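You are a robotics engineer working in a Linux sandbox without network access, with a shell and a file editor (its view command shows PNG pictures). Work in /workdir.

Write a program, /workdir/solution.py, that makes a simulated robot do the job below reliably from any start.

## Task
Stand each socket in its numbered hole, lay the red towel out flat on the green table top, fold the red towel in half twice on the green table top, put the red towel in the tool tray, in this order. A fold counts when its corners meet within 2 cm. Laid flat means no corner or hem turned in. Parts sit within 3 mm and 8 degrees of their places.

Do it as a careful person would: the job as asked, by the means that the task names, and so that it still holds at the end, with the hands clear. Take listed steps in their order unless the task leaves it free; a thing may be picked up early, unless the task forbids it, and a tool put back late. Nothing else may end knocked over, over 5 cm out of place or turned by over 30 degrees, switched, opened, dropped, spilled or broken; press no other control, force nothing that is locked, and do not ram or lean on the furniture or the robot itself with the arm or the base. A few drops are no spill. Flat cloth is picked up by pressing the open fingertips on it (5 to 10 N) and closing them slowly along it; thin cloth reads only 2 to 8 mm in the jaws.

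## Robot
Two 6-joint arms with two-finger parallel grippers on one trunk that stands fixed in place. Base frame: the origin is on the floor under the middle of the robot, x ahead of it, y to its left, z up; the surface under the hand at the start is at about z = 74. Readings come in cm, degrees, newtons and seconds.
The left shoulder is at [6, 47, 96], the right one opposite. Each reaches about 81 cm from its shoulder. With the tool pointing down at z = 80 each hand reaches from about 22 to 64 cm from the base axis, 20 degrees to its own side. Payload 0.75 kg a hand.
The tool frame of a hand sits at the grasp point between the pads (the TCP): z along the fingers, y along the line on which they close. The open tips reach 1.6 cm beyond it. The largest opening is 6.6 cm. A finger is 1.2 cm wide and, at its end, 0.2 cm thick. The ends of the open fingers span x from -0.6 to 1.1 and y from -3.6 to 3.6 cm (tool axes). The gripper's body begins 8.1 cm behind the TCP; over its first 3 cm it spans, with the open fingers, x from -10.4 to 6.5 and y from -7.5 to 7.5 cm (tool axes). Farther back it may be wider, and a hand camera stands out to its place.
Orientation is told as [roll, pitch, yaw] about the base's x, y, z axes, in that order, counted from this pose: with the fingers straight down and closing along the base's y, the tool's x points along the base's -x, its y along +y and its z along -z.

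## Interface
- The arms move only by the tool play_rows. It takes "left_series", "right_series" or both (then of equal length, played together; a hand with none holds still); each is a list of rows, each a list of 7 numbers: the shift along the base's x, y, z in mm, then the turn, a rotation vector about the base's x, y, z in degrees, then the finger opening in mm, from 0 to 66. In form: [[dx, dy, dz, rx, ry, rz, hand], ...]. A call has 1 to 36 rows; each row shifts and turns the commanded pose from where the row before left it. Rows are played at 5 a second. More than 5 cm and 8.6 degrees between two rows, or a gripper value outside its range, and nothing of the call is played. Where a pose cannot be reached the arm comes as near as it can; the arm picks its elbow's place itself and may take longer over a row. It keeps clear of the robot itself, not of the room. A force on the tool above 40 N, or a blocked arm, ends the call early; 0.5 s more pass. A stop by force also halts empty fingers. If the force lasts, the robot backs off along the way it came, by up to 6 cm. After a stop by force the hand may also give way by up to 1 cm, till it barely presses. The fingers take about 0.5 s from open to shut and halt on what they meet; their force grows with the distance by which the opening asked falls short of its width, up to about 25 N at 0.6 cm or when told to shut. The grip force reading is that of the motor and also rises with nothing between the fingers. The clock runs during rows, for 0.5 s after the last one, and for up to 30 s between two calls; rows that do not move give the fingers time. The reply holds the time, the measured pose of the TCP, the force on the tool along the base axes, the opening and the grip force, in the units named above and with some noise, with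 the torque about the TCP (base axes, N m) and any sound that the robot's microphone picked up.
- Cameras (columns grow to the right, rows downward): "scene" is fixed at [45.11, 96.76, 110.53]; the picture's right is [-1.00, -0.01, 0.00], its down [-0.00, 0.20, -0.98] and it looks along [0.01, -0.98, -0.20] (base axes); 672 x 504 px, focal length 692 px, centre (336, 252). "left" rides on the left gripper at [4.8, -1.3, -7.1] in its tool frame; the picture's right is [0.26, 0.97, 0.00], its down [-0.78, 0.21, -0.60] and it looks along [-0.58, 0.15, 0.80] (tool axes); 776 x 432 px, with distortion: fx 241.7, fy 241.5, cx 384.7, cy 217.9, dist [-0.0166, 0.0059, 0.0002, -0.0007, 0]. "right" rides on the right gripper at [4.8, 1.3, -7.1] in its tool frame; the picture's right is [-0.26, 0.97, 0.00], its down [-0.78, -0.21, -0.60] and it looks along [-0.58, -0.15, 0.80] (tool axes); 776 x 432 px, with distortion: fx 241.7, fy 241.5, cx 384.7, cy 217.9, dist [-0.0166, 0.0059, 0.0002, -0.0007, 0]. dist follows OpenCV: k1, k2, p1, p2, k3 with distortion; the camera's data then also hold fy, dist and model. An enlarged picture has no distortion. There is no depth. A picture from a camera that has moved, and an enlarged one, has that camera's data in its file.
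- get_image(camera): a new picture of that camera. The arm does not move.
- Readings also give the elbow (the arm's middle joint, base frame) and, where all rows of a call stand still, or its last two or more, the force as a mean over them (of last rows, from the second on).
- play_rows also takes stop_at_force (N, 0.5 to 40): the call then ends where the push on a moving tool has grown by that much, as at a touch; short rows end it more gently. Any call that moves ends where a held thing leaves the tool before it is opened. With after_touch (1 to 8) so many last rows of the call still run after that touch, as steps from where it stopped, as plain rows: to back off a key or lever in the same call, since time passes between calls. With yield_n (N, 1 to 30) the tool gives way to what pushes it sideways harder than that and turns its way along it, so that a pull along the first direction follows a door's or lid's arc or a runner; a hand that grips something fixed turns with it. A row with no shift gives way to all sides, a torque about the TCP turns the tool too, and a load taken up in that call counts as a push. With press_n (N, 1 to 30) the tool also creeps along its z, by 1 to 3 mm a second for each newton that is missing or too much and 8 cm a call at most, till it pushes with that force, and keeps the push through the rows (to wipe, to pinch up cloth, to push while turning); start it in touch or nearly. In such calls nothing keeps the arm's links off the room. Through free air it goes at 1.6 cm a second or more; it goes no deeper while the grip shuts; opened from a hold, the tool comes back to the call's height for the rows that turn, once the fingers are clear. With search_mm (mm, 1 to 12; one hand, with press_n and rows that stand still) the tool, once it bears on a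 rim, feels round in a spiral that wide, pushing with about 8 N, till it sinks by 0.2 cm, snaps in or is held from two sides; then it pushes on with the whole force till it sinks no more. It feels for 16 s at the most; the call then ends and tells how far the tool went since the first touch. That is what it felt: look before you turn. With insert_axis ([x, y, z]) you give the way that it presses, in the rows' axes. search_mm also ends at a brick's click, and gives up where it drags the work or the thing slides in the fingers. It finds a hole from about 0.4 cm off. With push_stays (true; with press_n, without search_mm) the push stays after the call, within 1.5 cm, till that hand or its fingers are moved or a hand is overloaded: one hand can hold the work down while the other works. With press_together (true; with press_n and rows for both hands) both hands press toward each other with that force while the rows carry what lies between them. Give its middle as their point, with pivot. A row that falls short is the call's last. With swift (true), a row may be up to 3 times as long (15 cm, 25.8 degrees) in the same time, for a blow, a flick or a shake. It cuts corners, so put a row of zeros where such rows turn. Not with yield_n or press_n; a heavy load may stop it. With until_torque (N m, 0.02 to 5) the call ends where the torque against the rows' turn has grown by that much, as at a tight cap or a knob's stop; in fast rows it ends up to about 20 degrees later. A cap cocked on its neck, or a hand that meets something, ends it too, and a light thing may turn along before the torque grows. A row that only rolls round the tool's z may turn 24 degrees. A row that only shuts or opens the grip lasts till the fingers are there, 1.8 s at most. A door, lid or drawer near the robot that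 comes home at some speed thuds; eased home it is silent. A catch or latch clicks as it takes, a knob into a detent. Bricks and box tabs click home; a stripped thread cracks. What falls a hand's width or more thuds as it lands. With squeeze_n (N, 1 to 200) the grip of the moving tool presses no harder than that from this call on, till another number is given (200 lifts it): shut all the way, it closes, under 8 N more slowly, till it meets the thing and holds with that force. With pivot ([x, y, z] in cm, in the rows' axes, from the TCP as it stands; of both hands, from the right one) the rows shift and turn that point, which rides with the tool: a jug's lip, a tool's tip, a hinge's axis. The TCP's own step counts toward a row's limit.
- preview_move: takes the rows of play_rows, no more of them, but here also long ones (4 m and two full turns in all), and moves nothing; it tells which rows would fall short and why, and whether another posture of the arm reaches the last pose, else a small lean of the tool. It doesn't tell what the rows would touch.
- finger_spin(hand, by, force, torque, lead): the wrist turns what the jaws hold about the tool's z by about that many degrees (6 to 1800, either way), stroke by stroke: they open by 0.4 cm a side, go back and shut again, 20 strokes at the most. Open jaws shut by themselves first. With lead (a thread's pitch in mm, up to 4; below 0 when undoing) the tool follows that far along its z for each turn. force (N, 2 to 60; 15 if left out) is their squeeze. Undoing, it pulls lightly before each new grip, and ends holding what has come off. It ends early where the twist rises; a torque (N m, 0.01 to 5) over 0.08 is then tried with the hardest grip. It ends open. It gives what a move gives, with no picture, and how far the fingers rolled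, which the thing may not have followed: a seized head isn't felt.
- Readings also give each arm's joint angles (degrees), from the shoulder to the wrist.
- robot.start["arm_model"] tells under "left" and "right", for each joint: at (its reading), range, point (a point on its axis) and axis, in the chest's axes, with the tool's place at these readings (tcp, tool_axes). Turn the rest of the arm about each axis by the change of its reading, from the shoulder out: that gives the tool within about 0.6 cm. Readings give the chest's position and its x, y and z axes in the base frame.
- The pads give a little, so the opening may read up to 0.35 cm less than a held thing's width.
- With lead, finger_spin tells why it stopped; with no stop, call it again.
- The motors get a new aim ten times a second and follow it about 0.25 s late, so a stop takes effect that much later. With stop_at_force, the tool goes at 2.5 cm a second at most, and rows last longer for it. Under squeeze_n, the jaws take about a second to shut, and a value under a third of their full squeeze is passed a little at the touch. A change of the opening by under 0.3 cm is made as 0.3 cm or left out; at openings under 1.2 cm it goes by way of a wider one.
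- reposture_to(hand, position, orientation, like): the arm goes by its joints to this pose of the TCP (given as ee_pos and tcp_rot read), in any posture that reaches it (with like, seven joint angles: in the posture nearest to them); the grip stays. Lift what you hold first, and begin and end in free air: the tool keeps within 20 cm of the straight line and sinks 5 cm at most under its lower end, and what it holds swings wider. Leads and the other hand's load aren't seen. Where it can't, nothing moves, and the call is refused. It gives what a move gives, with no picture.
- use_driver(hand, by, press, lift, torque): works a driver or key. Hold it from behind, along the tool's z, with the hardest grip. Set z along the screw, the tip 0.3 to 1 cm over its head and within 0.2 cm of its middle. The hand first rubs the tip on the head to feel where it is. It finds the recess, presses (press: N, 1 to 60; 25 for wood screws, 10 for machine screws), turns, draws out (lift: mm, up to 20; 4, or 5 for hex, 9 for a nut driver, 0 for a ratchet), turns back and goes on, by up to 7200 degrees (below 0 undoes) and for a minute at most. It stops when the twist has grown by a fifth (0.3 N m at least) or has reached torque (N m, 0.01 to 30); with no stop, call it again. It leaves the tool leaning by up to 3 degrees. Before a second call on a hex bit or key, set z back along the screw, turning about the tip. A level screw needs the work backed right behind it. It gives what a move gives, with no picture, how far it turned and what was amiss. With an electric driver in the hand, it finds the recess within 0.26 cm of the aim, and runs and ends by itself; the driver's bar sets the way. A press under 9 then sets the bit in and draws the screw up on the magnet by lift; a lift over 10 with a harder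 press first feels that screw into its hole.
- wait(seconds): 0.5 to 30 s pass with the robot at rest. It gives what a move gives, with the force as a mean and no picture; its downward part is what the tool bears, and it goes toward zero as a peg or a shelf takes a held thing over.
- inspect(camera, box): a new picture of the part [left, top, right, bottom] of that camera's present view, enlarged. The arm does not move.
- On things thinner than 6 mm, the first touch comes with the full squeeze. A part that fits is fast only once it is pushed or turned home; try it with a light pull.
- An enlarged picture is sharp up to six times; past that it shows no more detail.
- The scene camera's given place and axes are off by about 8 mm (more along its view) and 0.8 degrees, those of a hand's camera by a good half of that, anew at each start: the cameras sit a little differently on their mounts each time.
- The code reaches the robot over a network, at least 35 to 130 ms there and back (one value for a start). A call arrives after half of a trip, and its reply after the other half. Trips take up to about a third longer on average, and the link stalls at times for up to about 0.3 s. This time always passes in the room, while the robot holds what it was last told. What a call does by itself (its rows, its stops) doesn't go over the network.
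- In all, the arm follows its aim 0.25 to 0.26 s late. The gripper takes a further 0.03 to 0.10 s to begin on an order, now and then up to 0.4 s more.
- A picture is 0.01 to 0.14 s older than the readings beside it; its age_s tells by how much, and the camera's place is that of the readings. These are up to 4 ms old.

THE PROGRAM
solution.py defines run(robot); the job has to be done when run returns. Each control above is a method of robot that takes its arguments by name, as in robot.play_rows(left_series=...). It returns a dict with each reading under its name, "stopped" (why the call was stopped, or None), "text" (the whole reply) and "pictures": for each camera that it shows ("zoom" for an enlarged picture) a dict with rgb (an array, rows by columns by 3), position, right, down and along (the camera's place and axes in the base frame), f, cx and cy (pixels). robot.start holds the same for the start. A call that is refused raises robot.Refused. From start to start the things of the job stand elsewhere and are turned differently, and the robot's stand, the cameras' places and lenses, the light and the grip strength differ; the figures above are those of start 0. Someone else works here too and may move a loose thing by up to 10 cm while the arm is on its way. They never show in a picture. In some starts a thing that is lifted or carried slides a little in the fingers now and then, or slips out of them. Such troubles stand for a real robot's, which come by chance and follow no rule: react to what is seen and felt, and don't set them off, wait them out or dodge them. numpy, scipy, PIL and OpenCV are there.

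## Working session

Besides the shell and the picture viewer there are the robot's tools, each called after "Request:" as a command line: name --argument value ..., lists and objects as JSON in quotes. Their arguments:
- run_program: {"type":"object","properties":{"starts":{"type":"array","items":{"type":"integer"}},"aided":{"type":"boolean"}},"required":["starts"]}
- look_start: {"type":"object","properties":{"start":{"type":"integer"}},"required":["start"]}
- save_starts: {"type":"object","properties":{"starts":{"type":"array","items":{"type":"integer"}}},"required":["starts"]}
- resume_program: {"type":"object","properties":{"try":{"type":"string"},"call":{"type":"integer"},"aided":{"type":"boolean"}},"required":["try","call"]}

Start 0 reads:
t: 0.0
left_ee_pos: [35.34, -0.99, 95.45]
left_tcp_rot: [0.9, 0.5, -0.1]
left_wrist_force: [-0.9, 0.9, -0.9]
left_wrist_torque: [0.02, 0.05, 0.03]
left_opening: 6.59
left_gripper_force: 0.1
left_joint angles: [58.5, 50.9, 0.0, 29.3, 0.0, 100.9, 58.4]
left_elbow: [20.11, 23.9, 110.3]
right_ee_pos: [33.07, -37.47, 104.89]
right_tcp_rot: [-0.2, 0.5, 0.1]
right_wrist_force: [0.4, -0.6, -0.2]
right_wrist_torque: [-0.01, -0.01, -0.03]
right_opening: 6.59
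right_gripper_force: 0.0
right_joint angles: [19.4, -13.3, 0.0, 106.5, 0.0, 87.3, 19.2]
right_elbow: [4.98, -47.4, 126.6]
chest position: [-0.0, 0.0, 96.01]
chest axes: [[1.0, 0.0, 0.0], [0.0, 1.0, 0.0], [0.0, 0.0, 1.0]]
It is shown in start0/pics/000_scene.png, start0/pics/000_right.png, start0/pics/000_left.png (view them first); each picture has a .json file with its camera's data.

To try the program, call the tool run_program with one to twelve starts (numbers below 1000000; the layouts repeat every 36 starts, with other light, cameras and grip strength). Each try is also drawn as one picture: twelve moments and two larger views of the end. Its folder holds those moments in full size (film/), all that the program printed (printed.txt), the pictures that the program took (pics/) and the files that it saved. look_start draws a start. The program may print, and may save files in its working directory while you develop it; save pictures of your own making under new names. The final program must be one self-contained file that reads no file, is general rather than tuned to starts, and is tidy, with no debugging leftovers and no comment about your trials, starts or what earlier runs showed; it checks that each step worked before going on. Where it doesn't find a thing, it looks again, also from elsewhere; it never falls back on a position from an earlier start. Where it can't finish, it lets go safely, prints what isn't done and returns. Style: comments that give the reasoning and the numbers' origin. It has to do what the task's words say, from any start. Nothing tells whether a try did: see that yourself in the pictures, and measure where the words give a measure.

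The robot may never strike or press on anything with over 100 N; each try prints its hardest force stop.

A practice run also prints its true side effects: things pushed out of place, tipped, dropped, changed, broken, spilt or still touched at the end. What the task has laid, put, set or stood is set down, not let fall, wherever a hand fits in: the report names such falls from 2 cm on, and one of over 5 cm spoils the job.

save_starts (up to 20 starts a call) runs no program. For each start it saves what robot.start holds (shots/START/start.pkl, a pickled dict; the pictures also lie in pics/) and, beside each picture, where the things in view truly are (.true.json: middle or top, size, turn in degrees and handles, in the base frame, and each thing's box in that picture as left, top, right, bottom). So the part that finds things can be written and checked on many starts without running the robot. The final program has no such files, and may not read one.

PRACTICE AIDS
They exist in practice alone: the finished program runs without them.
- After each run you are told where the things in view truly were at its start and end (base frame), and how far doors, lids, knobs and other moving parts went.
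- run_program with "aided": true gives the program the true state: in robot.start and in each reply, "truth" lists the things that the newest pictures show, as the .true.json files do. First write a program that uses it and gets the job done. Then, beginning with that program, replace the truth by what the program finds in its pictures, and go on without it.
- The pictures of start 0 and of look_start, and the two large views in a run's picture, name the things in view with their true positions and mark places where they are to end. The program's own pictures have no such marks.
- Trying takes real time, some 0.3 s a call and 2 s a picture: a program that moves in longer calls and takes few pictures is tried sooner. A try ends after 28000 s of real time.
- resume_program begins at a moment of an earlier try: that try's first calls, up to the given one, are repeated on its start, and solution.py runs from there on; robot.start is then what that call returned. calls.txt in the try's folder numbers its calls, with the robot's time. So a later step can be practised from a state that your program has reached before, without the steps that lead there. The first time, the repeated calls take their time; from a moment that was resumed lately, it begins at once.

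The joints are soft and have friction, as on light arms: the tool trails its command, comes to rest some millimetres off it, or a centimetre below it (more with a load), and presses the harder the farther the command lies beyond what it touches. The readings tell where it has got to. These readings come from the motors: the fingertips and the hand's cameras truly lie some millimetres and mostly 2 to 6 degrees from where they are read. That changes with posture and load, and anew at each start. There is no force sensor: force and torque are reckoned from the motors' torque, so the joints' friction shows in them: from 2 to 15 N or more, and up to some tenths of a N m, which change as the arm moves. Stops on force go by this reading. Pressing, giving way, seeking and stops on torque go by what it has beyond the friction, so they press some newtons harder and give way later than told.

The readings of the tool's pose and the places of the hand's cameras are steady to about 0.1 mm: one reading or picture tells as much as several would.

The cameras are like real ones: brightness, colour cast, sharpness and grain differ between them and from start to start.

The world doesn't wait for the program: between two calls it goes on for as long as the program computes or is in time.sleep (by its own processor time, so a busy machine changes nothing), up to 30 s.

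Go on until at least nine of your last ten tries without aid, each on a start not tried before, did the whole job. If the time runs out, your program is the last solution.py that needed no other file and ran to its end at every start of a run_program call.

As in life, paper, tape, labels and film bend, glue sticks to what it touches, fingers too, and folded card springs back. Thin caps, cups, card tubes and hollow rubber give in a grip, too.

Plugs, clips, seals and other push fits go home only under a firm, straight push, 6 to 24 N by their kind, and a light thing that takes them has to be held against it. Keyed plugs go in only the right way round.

```bash
cd /workdir && ls -laR . | head -50 && cat start0/pics/*.json && nproc && free -g && python3 -c "import sys, cv2, scipy, numpy; print(sys.version, cv2.__version__, scipy.__version__, numpy.__version__)"; pip list 2>/dev/null
```

```text
.:
total 16
drwxr-xr-x  4 agent agent 4096 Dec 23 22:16 .
drwxr-xr-x 22 root  root  4096 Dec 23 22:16 ..
drwxr-xr-x  2 agent agent 4096 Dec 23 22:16 pics
drwxr-xr-x  3 agent agent 4096 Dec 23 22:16 start0

./pics:
total 8
drwxr-xr-x 2 agent agent 4096 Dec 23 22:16 .
drwxr-xr-x 4 agent agent 4096 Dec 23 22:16 ..

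./start0:
total 12
drwxr-xr-x 3 agent agent 4096 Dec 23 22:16 .
drwxr-xr-x 4 agent agent 4096 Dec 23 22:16 ..
drwxr-xr-x 2 agent agent 4096 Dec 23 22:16 pics

./start0/pics:
total 1292
drwxr-xr-x 2 agent agent   4096 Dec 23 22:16 .
drwxr-xr-x 3 agent agent   4096 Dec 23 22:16 ..
-rw-r--r-- 1 agent agent    275 Jan  1  1970 000_left.json
-rw-r--r-- 1 agent agent 410663 Jan  1  1970 000_left.png
-rw-r--r-- 1 agent agent    276 Jan  1  1970 000_right.json
-rw-r--r-- 1 agent agent 475782 Jan  1  1970 000_right.png
-rw-r--r-- 1 agent agent    194 Jan  1  1970 000_scene.json
-rw-r--r-- 1 agent agent 409347 Jan  1  1970 000_scene.png
{"position": [30.62, -2.32, 102.55], "right": [-0.2542, 0.9671, 0.0161], "down": [0.7813, 0.1955, 0.5929], "along": [0.5702, 0.1633, -0.8052], "f": 241.7, "cx": 384.7, "cy": 217.9, "fy": 241.5, "dist": [-0.0166, 0.0059, 0.0002, -0.0007, 0], "model": "radial", "age_s": 0.029}{"position": [28.38, -36.24, 112.0], "right": [0.2538, 0.9672, -0.0056], "down": [0.7804, -0.2014, 0.592], "along": [0.5714, -0.1547, -0.8059], "f": 241.7, "cx": 384.7, "cy": 217.9, "fy": 241.5, "dist": [-0.0166, 0.0059, 0.0002, -0.0007, 0], "model": "radial", "age_s": 0.045}{"position": [45.11, 96.76, 110.53], "right": [-1.0, -0.0098, 0.0], "down": [-0.0019, 0.1976, -0.9803], "along": [0.0096, -0.9802, -0.1976], "f": 692.4, "cx": 336.0, "cy": 252.0, "age_s": 0.051}2
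               total        used        free      shared  buff/cache   available
Mem:               3           0           3           0           0           3
Swap:              0           0           0
3.13.15 (main, Aug  5 2026, 12:25:43) [GCC 15.3.0] 4.12.0 1.16.1 2.3.5
```

View /workdir/start0/pics/000_scene.png

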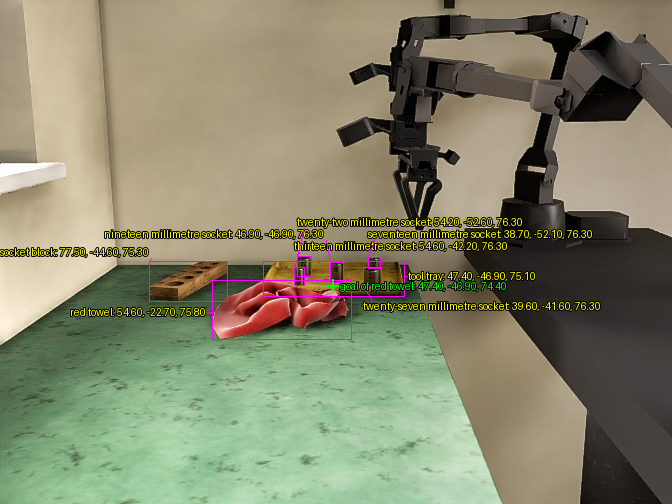

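View /workdir/start0/pics/000_right.png

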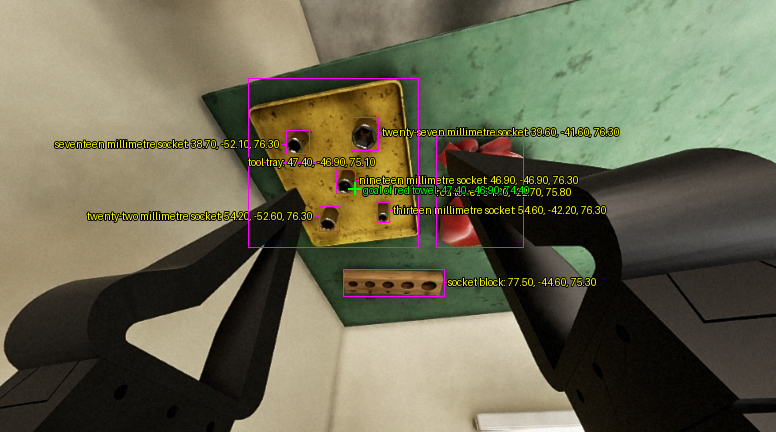

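View /workdir/start0/pics/000_left.png

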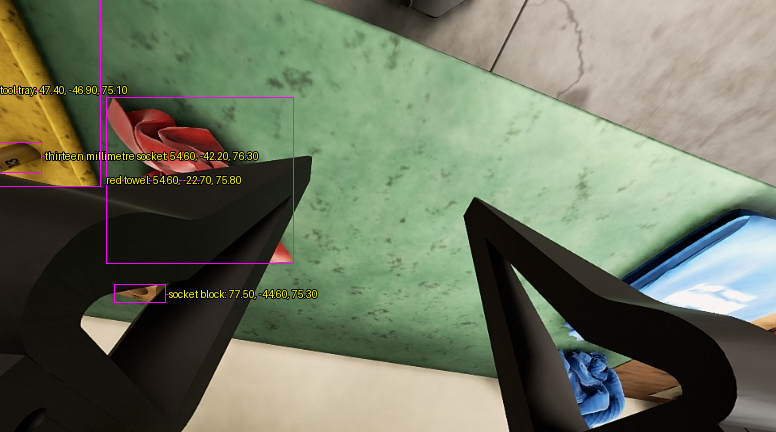

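Request:
save_starts --starts '[0,1,2,3,4,5,6,7,8,9,10,11,12,13,14,15,16,17,18,19]'

```text
shots/0: start.pkl, pics/000_scene.true.json, pics/000_right.true.json, pics/000_left.true.json
shots/1: start.pkl, pics/000_scene.true.json, pics/000_right.true.json, pics/000_left.true.json
shots/2: start.pkl, pics/000_scene.true.json, pics/000_right.true.json, pics/000_left.true.json
shots/3: start.pkl, pics/000_scene.true.json, pics/000_right.true.json, pics/000_left.true.json
shots/4: start.pkl, pics/000_scene.true.json, pics/000_right.true.json, pics/000_left.true.json
shots/5: start.pkl, pics/000_scene.true.json, pics/000_right.true.json, pics/000_left.true.json
shots/6: start.pkl, pics/000_scene.true.json, pics/000_right.true.json, pics/000_left.true.json
shots/7: start.pkl, pics/000_scene.true.json, pics/000_right.true.json, pics/000_left.true.json
shots/8: start.pkl, pics/000_scene.true.json, pics/000_right.true.json, pics/000_left.true.json
shots/9: start.pkl, pics/000_scene.true.json, pics/000_right.true.json, pics/000_left.true.json
shots/10: start.pkl, pics/000_scene.true.json, pics/000_right.true.json, pics/000_left.true.json
shots/11: start.pkl, pics/000_scene.true.json, pics/000_right.true.json, pics/000_left.true.json
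shots/12: start.pkl, pics/000_scene.true.json, pics/000_right.true.json, pics/000_left.true.json
shots/13: start.pkl, pics/000_scene.true.json, pics/000_right.true.json, pics/000_left.true.json
shots/14: start.pkl, pics/000_scene.true.json, pics/000_right.true.json, pics/000_left.true.json
shots/15: start.pkl, pics/000_scene.true.json, pics/000_right.true.json, pics/000_left.true.json
shots/16: start.pkl, pics/000_scene.true.json, pics/000_right.true.json, pics/000_left.true.json
shots/17: start.pkl, pics/000_scene.true.json, pics/000_right.true.json, pics/000_left.true.json
shots/18: start.pkl, pics/000_scene.true.json, pics/000_right.true.json, pics/000_left.true.json
shots/19: start.pkl, pics/000_scene.true.json, pics/000_right.true.json, pics/000_left.true.json
```

Request:
look_start --start 1

```text
t: 0.0
left_ee_pos: [28.89, -2.06, 100.11]
left_tcp_rot: [0.8, 0.3, -0.1]
left_wrist_force: [-0.3, 1.1, -1.4]
left_wrist_torque: [0.01, -0.02, -0.03]
left_opening: 6.59
left_gripper_force: 0.1
left_joint angles: [65.0, 44.4, 0.0, 32.4, 0.0, 104.1, 64.8]
left_elbow: [16.71, 24.11, 113.3]
right_ee_pos: [28.86, -39.88, 105.7]
right_tcp_rot: [-0.2, 0.3, 0.2]
right_wrist_force: [0.3, -0.1, -0.1]
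right_wrist_torque: [-0.01, 0.0, 0.01]
right_opening: 6.59
right_gripper_force: 0.0
right_joint angles: [17.4, -22.4, 0.0, 113.0, -0.1, 89.8, 17.2]
right_elbow: [0.39, -48.81, 126.01]
chest position: [0.02, -0.0, 96.02]
chest axes: [[1.0, 0.0, 0.0], [0.0, 1.0, 0.0], [0.0, 0.0, 1.0]]
pictures: runs/002_start1/pics/000_scene.png, runs/002_start1/pics/000_right.png, runs/002_start1/pics/000_left.png
```

Request:
save_starts --starts '[20,21,22,23,24,25,26,27,28,29,30,31,32,33,34,35]'

```text
shots/20: start.pkl, pics/000_scene.true.json, pics/000_right.true.json, pics/000_left.true.json
shots/21: start.pkl, pics/000_scene.true.json, pics/000_right.true.json, pics/000_left.true.json
shots/22: start.pkl, pics/000_scene.true.json, pics/000_right.true.json, pics/000_left.true.json
shots/23: start.pkl, pics/000_scene.true.json, pics/000_right.true.json, pics/000_left.true.json
shots/24: start.pkl, pics/000_scene.true.json, pics/000_right.true.json, pics/000_left.true.json
shots/25: start.pkl, pics/000_scene.true.json, pics/000_right.true.json, pics/000_left.true.json
shots/26: start.pkl, pics/000_scene.true.json, pics/000_right.true.json, pics/000_left.true.json
shots/27: start.pkl, pics/000_scene.true.json, pics/000_right.true.json, pics/000_left.true.json
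shots/28: start.pkl, pics/000_scene.true.json, pics/000_right.true.json, pics/000_left.true.json
shots/29: start.pkl, pics/000_scene.true.json, pics/000_right.true.json, pics/000_left.true.json
shots/30: start.pkl, pics/000_scene.true.json, pics/000_right.true.json, pics/000_left.true.json
shots/31: start.pkl, pics/000_scene.true.json, pics/000_right.true.json, pics/000_left.true.json
shots/32: start.pkl, pics/000_scene.true.json, pics/000_right.true.json, pics/000_left.true.json
shots/33: start.pkl, pics/000_scene.true.json, pics/000_right.true.json, pics/000_left.true.json
shots/34: start.pkl, pics/000_scene.true.json, pics/000_right.true.json, pics/000_left.true.json
shots/35: start.pkl, pics/000_scene.true.json, pics/000_right.true.json, pics/000_left.true.json
```

```bash
cd /workdir && ls shots/0 shots/0/pics && cat shots/0/pics/000_right.true.json && echo && cat shots/0/pics/000_scene.true.json && echo && cat shots/0/pics/000_left.true.json && python3 -c "
import pickle
s=pickle.load(open('shots/0/start.pkl','rb'))
for k,v in s.items():
    if k=='pictures':
        for c,p in v.items(): print(c,{a:(b if a!='rgb' else b.shape) for a,b in p.items()})
    else: print(k,repr(v))
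"
```

```text
shots/0:
pics
start.pkl

shots/0/pics:
000_left.json
000_left.png
000_left.true.json
000_right.json
000_right.png
000_right.true.json
000_scene.json
000_scene.png
000_scene.true.json
{"time_s": 0.0, "things": [{"name": "socket block", "centre": [77.5, -44.6, 75.3], "size": [24.0, 6.2, 2.6], "yaw": 77.0, "tilt": 0, "foot_top_z": [74.0, 76.6], "box": [343, 269, 444, 296]}, {"name": "thirteen millimetre socket", "centre": [54.6, -42.2, 76.3], "size": [2.2, 2.2, 3.8], "yaw": -2.0, "tilt": 0, "foot_top_z": [74.4, 78.2], "box": [377, 202, 389, 222]}, {"name": "seventeen millimetre socket", "centre": [38.7, -52.1, 76.3], "size": [2.4, 2.4, 3.8], "yaw": -2.0, "tilt": 0, "foot_top_z": [74.4, 78.2], "box": [286, 130, 309, 153]}, {"name": "nineteen millimetre socket", "centre": [46.9, -46.9, 76.3], "size": [2.7, 2.7, 3.8], "yaw": -2.0, "tilt": 0, "foot_top_z": [74.4, 78.2], "box": [336, 169, 355, 193]}, {"name": "twenty-two millimetre socket", "centre": [54.2, -52.6, 76.3], "size": [3.1, 3.1, 3.8], "yaw": -2.0, "tilt": 0, "foot_top_z": [74.4, 78.2], "box": [319, 206, 339, 231]}, {"name": "twenty-seven millimetre socket", "centre": [39.6, -41.6, 76.3], "size": [3.7, 3.7, 3.8], "yaw": -2.0, "tilt": 0, "foot_top_z": [74.4, 78.2], "box": [351, 117, 378, 150]}, {"name": "red towel", "centre": [54.6, -22.7, 75.8], "corners": [[43.8, -29.2, 75.4], [65.6, -30.9, 75.8], [65.0, -9.6, 74.1], [45.7, -19.7, 74.9]], "top_z": 79.2, "own_corners": [[49.1, -19.0, 74.1], [43.8, -29.2, 75.4], [61.3, -28.1, 74.1], [65.0, -9.6, 74.1]], "lies_open": 0.32, "box": [436, 135, 523, 247]}, {"name": "green table top", "top": [65.0, 7.7, 74.0], "size": [142.6, 68.0], "yaw": 90.0}, {"name": "tray", "top": [47.4, -46.9, 74.4], "size": [27.9, 21.9], "yaw": -2.0}, {"name": "tool tray", "centre": [47.4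, -46.9, 75.1], "size": [28.5, 22.5, 2.2], "yaw": -2.0, "tilt": 0, "foot_top_z": [74.0, 76.2], "box": [248, 78, 418, 247]}]}
{"time_s": 0.0, "things": [{"name": "socket block", "centre": [77.5, -44.6, 75.3], "size": [24.0, 6.2, 2.6], "yaw": 77.0, "tilt": 0, "foot_top_z": [74.0, 76.6], "box": [149, 261, 227, 301]}, {"name": "thirteen millimetre socket", "centre": [54.6, -42.2, 76.3], "size": [2.2, 2.2, 3.8], "yaw": -2.0, "tilt": 0, "foot_top_z": [74.4, 78.2], "box": [294, 267, 304, 285]}, {"name": "seventeen millimetre socket", "centre": [38.7, -52.1, 76.3], "size": [2.4, 2.4, 3.8], "yaw": -2.0, "tilt": 0, "foot_top_z": [74.4, 78.2], "box": [368, 257, 380, 268]}, {"name": "nineteen millimetre socket", "centre": [46.9, -46.9, 76.3], "size": [2.7, 2.7, 3.8], "yaw": -2.0, "tilt": 0, "foot_top_z": [74.4, 78.2], "box": [330, 262, 343, 282]}, {"name": "twenty-two millimetre socket", "centre": [54.2, -52.6, 76.3], "size": [3.1, 3.1, 3.8], "yaw": -2.0, "tilt": 0, "foot_top_z": [74.4, 78.2], "box": [297, 256, 311, 276]}, {"name": "twenty-seven millimetre socket", "centre": [39.6, -41.6, 76.3], "size": [3.7, 3.7, 3.8], "yaw": -2.0, "tilt": 0, "foot_top_z": [74.4, 78.2], "box": [363, 267, 381, 286]}, {"name": "red towel", "centre": [54.6, -22.7, 75.8], "corners": [[43.8, -29.2, 75.4], [65.6, -30.9, 75.8], [65.0, -9.6, 74.1], [45.7, -19.7, 74.9]], "top_z": 79.2, "own_corners": [[49.1, -19.0, 74.1], [43.8, -29.2, 75.4], [61.3, -28.1, 74.1], [65.0, -9.6, 74.1]], "lies_open": 0.32, "box": [212, 280, 351, 339]}, {"name": "green table top", "top": [65.0, 7.7, 74.0], "size": [142.6, 68.0], "yaw": 90.0}, {"name": "tray", "top": [47.4, -46.9, 74.4], "size": [27.9, 21.9], "yaw": -2.0}, {"name": "tool tray", "centre": [47.4, -46.9, 75.1], "size": [28.5, 22.5, 2.2], "yaw": -2.0, "tilt": 0, "foot_top_z":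 [74.0, 76.2], "box": [263, 261, 404, 296]}]}
{"time_s": 0.0, "things": [{"name": "socket block", "centre": [77.5, -44.6, 75.3], "size": [24.0, 6.2, 2.6], "yaw": 77.0, "tilt": 0, "foot_top_z": [74.0, 76.6], "box": [114, 284, 165, 302]}, {"name": "thirteen millimetre socket", "centre": [54.6, -42.2, 76.3], "size": [2.2, 2.2, 3.8], "yaw": -2.0, "tilt": 0, "foot_top_z": [74.4, 78.2], "box": [-13, 142, 41, 172]}, {"name": "seventeen millimetre socket", "centre": [38.7, -52.1, 76.3], "size": [2.4, 2.4, 3.8], "yaw": -2.0, "tilt": 0, "foot_top_z": [74.4, 78.2]}, {"name": "nineteen millimetre socket", "centre": [46.9, -46.9, 76.3], "size": [2.7, 2.7, 3.8], "yaw": -2.0, "tilt": 0, "foot_top_z": [74.4, 78.2]}, {"name": "twenty-two millimetre socket", "centre": [54.2, -52.6, 76.3], "size": [3.1, 3.1, 3.8], "yaw": -2.0, "tilt": 0, "foot_top_z": [74.4, 78.2]}, {"name": "twenty-seven millimetre socket", "centre": [39.6, -41.6, 76.3], "size": [3.7, 3.7, 3.8], "yaw": -2.0, "tilt": 0, "foot_top_z": [74.4, 78.2]}, {"name": "red towel", "centre": [54.6, -22.7, 75.8], "corners": [[43.8, -29.2, 75.4], [65.6, -30.9, 75.8], [65.0, -9.6, 74.1], [45.7, -19.7, 74.9]], "top_z": 79.2, "own_corners": [[49.1, -19.0, 74.1], [43.8, -29.2, 75.4], [61.3, -28.1, 74.1], [65.0, -9.6, 74.1]], "lies_open": 0.32, "box": [106, 97, 293, 263]}, {"name": "green table top", "top": [65.0, 7.7, 74.0], "size": [142.6, 68.0], "yaw": 90.0}, {"name": "tray", "top": [47.4, -46.9, 74.4], "size": [27.9, 21.9], "yaw": -2.0}, {"name": "tool tray", "centre": [47.4, -46.9, 75.1], "size": [28.5, 22.5, 2.2], "yaw": -2.0, "tilt": 0, "foot_top_z": [74.0, 76.2], "box": [-19, -8, 100, 186]}]}stopped None
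text 't: 0.0\nleft_ee_pos: [35.34, -0.99, 95.45]\nleft_tcp_rot: [0.9, 0.5, -0.1]\nleft_wrist_force: [-0.9, 0.9, -0.9]\nleft_wrist_torque: [0.02, 0.05, 0.03]\nleft_opening: 6.59\nleft_gripper_force: 0.1\nleft_joint angles: [58.5, 50.9, 0.0, 29.3, 0.0, 100.9, 58.4]\nleft_elbow: [20.11, 23.9, 110.3]\nright_ee_pos: [33.07, -37.47, 104.89]\nright_tcp_rot: [-0.2, 0.5, 0.1]\nright_wrist_force: [0.4, -0.6, -0.2]\nright_wrist_torque: [-0.01, -0.01, -0.03]\nright_opening: 6.59\nright_gripper_force: 0.0\nright_joint angles: [19.4, -13.3, 0.0, 106.5, 0.0, 87.3, 19.2]\nright_elbow: [4.98, -47.4, 126.6]\nchest position: [-0.0, 0.0, 96.01]\nchest axes: [[1.0, 0.0, 0.0], [0.0, 1.0, 0.0], [0.0, 0.0, 1.0]]'
t 0.0
left_ee_pos [35.34, -0.99, 95.45]
left_tcp_rot [0.9, 0.5, -0.1]
left_wrist_force [-0.9, 0.9, -0.9]
left_wrist_torque [0.02, 0.05, 0.03]
left_opening 6.59
left_gripper_force 0.1
left_joint angles [58.5, 50.9, 0.0, 29.3, 0.0, 100.9, 58.4]
left_elbow [20.11, 23.9, 110.3]
right_ee_pos [33.07, -37.47, 104.89]
right_tcp_rot [-0.2, 0.5, 0.1]
right_wrist_force [0.4, -0.6, -0.2]
right_wrist_torque [-0.01, -0.01, -0.03]
right_opening 6.59
right_gripper_force 0.0
right_joint angles [19.4, -13.3, 0.0, 106.5, 0.0, 87.3, 19.2]
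right_elbow [4.98, -47.4, 126.6]
chest position [-0.0, 0.0, 96.01]
chest axes [[1.0, 0.0, 0.0], [0.0, 1.0, 0.0], [0.0, 0.0, 1.0]]
scene {'position': array([ 45.11,  96.76, 110.53]), 'right': array([-1.    , -0.0098,  0.    ]), 'down': array([-0.0019,  0.1976, -0.9803]), 'along': array([ 0.0096, -0.9802, -0.1976]), 'f': 692.4, 'cx': 336.0, 'cy': 252.0, 'age_s': 0.051, 'rgb': (504, 672, 3)}
right {'position': array([ 28.38, -36.24, 112.  ]), 'right': array([ 0.2538,  0.9672, -0.0056]), 'down': array([ 0.7804, -0.2014,  0.592 ]), 'along': array([ 0.5714, -0.1547, -0.8059]), 'f': 241.7, 'cx': 384.7, 'cy': 217.9, 'fy': 241.5, 'dist': array([-0.0166,  0.0059,  0.0002, -0.0007,  0.    ]), 'model': 'radial', 'age_s': 0.045, 'rgb': (432, 776, 3)}
left {'position': array([ 30.62,  -2.32, 102.55]), 'right': array([-0.2542,  0.9671,  0.0161]), 'down': array([0.7813, 0.1955, 0.5929]), 'along': array([ 0.5702,  0.1633, -0.8052]), 'f': 241.7, 'cx': 384.7, 'cy': 217.9, 'fy': 241.5, 'dist': array([-0.0166,  0.0059,  0.0002, -0.0007,  0.    ]), 'model': 'radial', 'age_s': 0.029, 'rgb': (432, 776, 3)}
arm_model {'left': {'at': [58.54, 50.86, 0.0, 29.34, 0.05, 100.85, 58.41], 'range': [[-175.0, 175.0], [-104.0, 70.0], [0.0, 0.0], [2.0, 178.0], [-175.0, 175.0], [-105.0, 126.0], [-175.0, 175.0]], 'point': [[6.0, 47.0, -4.81], [6.0, 47.0, 0.0], [6.0, 47.0, 0.0], [20.11, 23.95, 14.32], [30.39, 7.13, 17.72], [35.53, -1.27, 19.42], [35.43, -1.11, 8.95]], 'axis': [[0.0, 0.0, -1.0], [0.853, 0.5219, 0.0], [0.0, 0.0, 0.0], [0.853, 0.5219, 0.0], [-0.5143, 0.8406, -0.1702], [0.8531, 0.5218, -0.0008], [0.0103, -0.0152, 0.9998]], 'slides': [False, False, False, False, False, False, False], 'tcp': [35.34, -0.97, -0.55], 'tool_axes': [[-1.0, 0.0016, 0.0095], [0.0018, 0.9999, 0.0152], [-0.0095, 0.0152, -0.9998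]]}, 'right': {'at': [19.39, -13.26, 0.0, 106.51, 0.01, 87.28, 19.22], 'range': [[-175.0, 175.0], [-104.0, 70.0], [0.0, 0.0], [2.0, 178.0], [-175.0, 175.0], [-105.0, 126.0], [-175.0, 175.0]], 'point': [[6.0, -47.0, -4.8], [6.0, -47.0, 0.0], [6.0, -47.0, 0.0], [4.98, -47.36, 30.57], [23.81, -40.73, 29.43], [33.23, -37.41, 28.86], [33.14, -37.45, 18.39]], 'axis': [[0.0, 0.0, 1.0], [-0.332, 0.9433, 0.0], [0.0, 0.0, 0.0], [-0.332, 0.9433, 0.0], [0.9417, 0.3315, -0.0568], [-0.332, 0.9433, 0.0001], [-0.0088, -0.003, -1.0]], 'slides': [False, False, False, False, False, False, False], 'tcp': [33.06, -37.47, 8.89], 'tool_axes': [[-1.0, -0.0021, 0.008], [-0.0022, 1.0, -0.003], [-0.008, -0.003, -1.0]]}}
```

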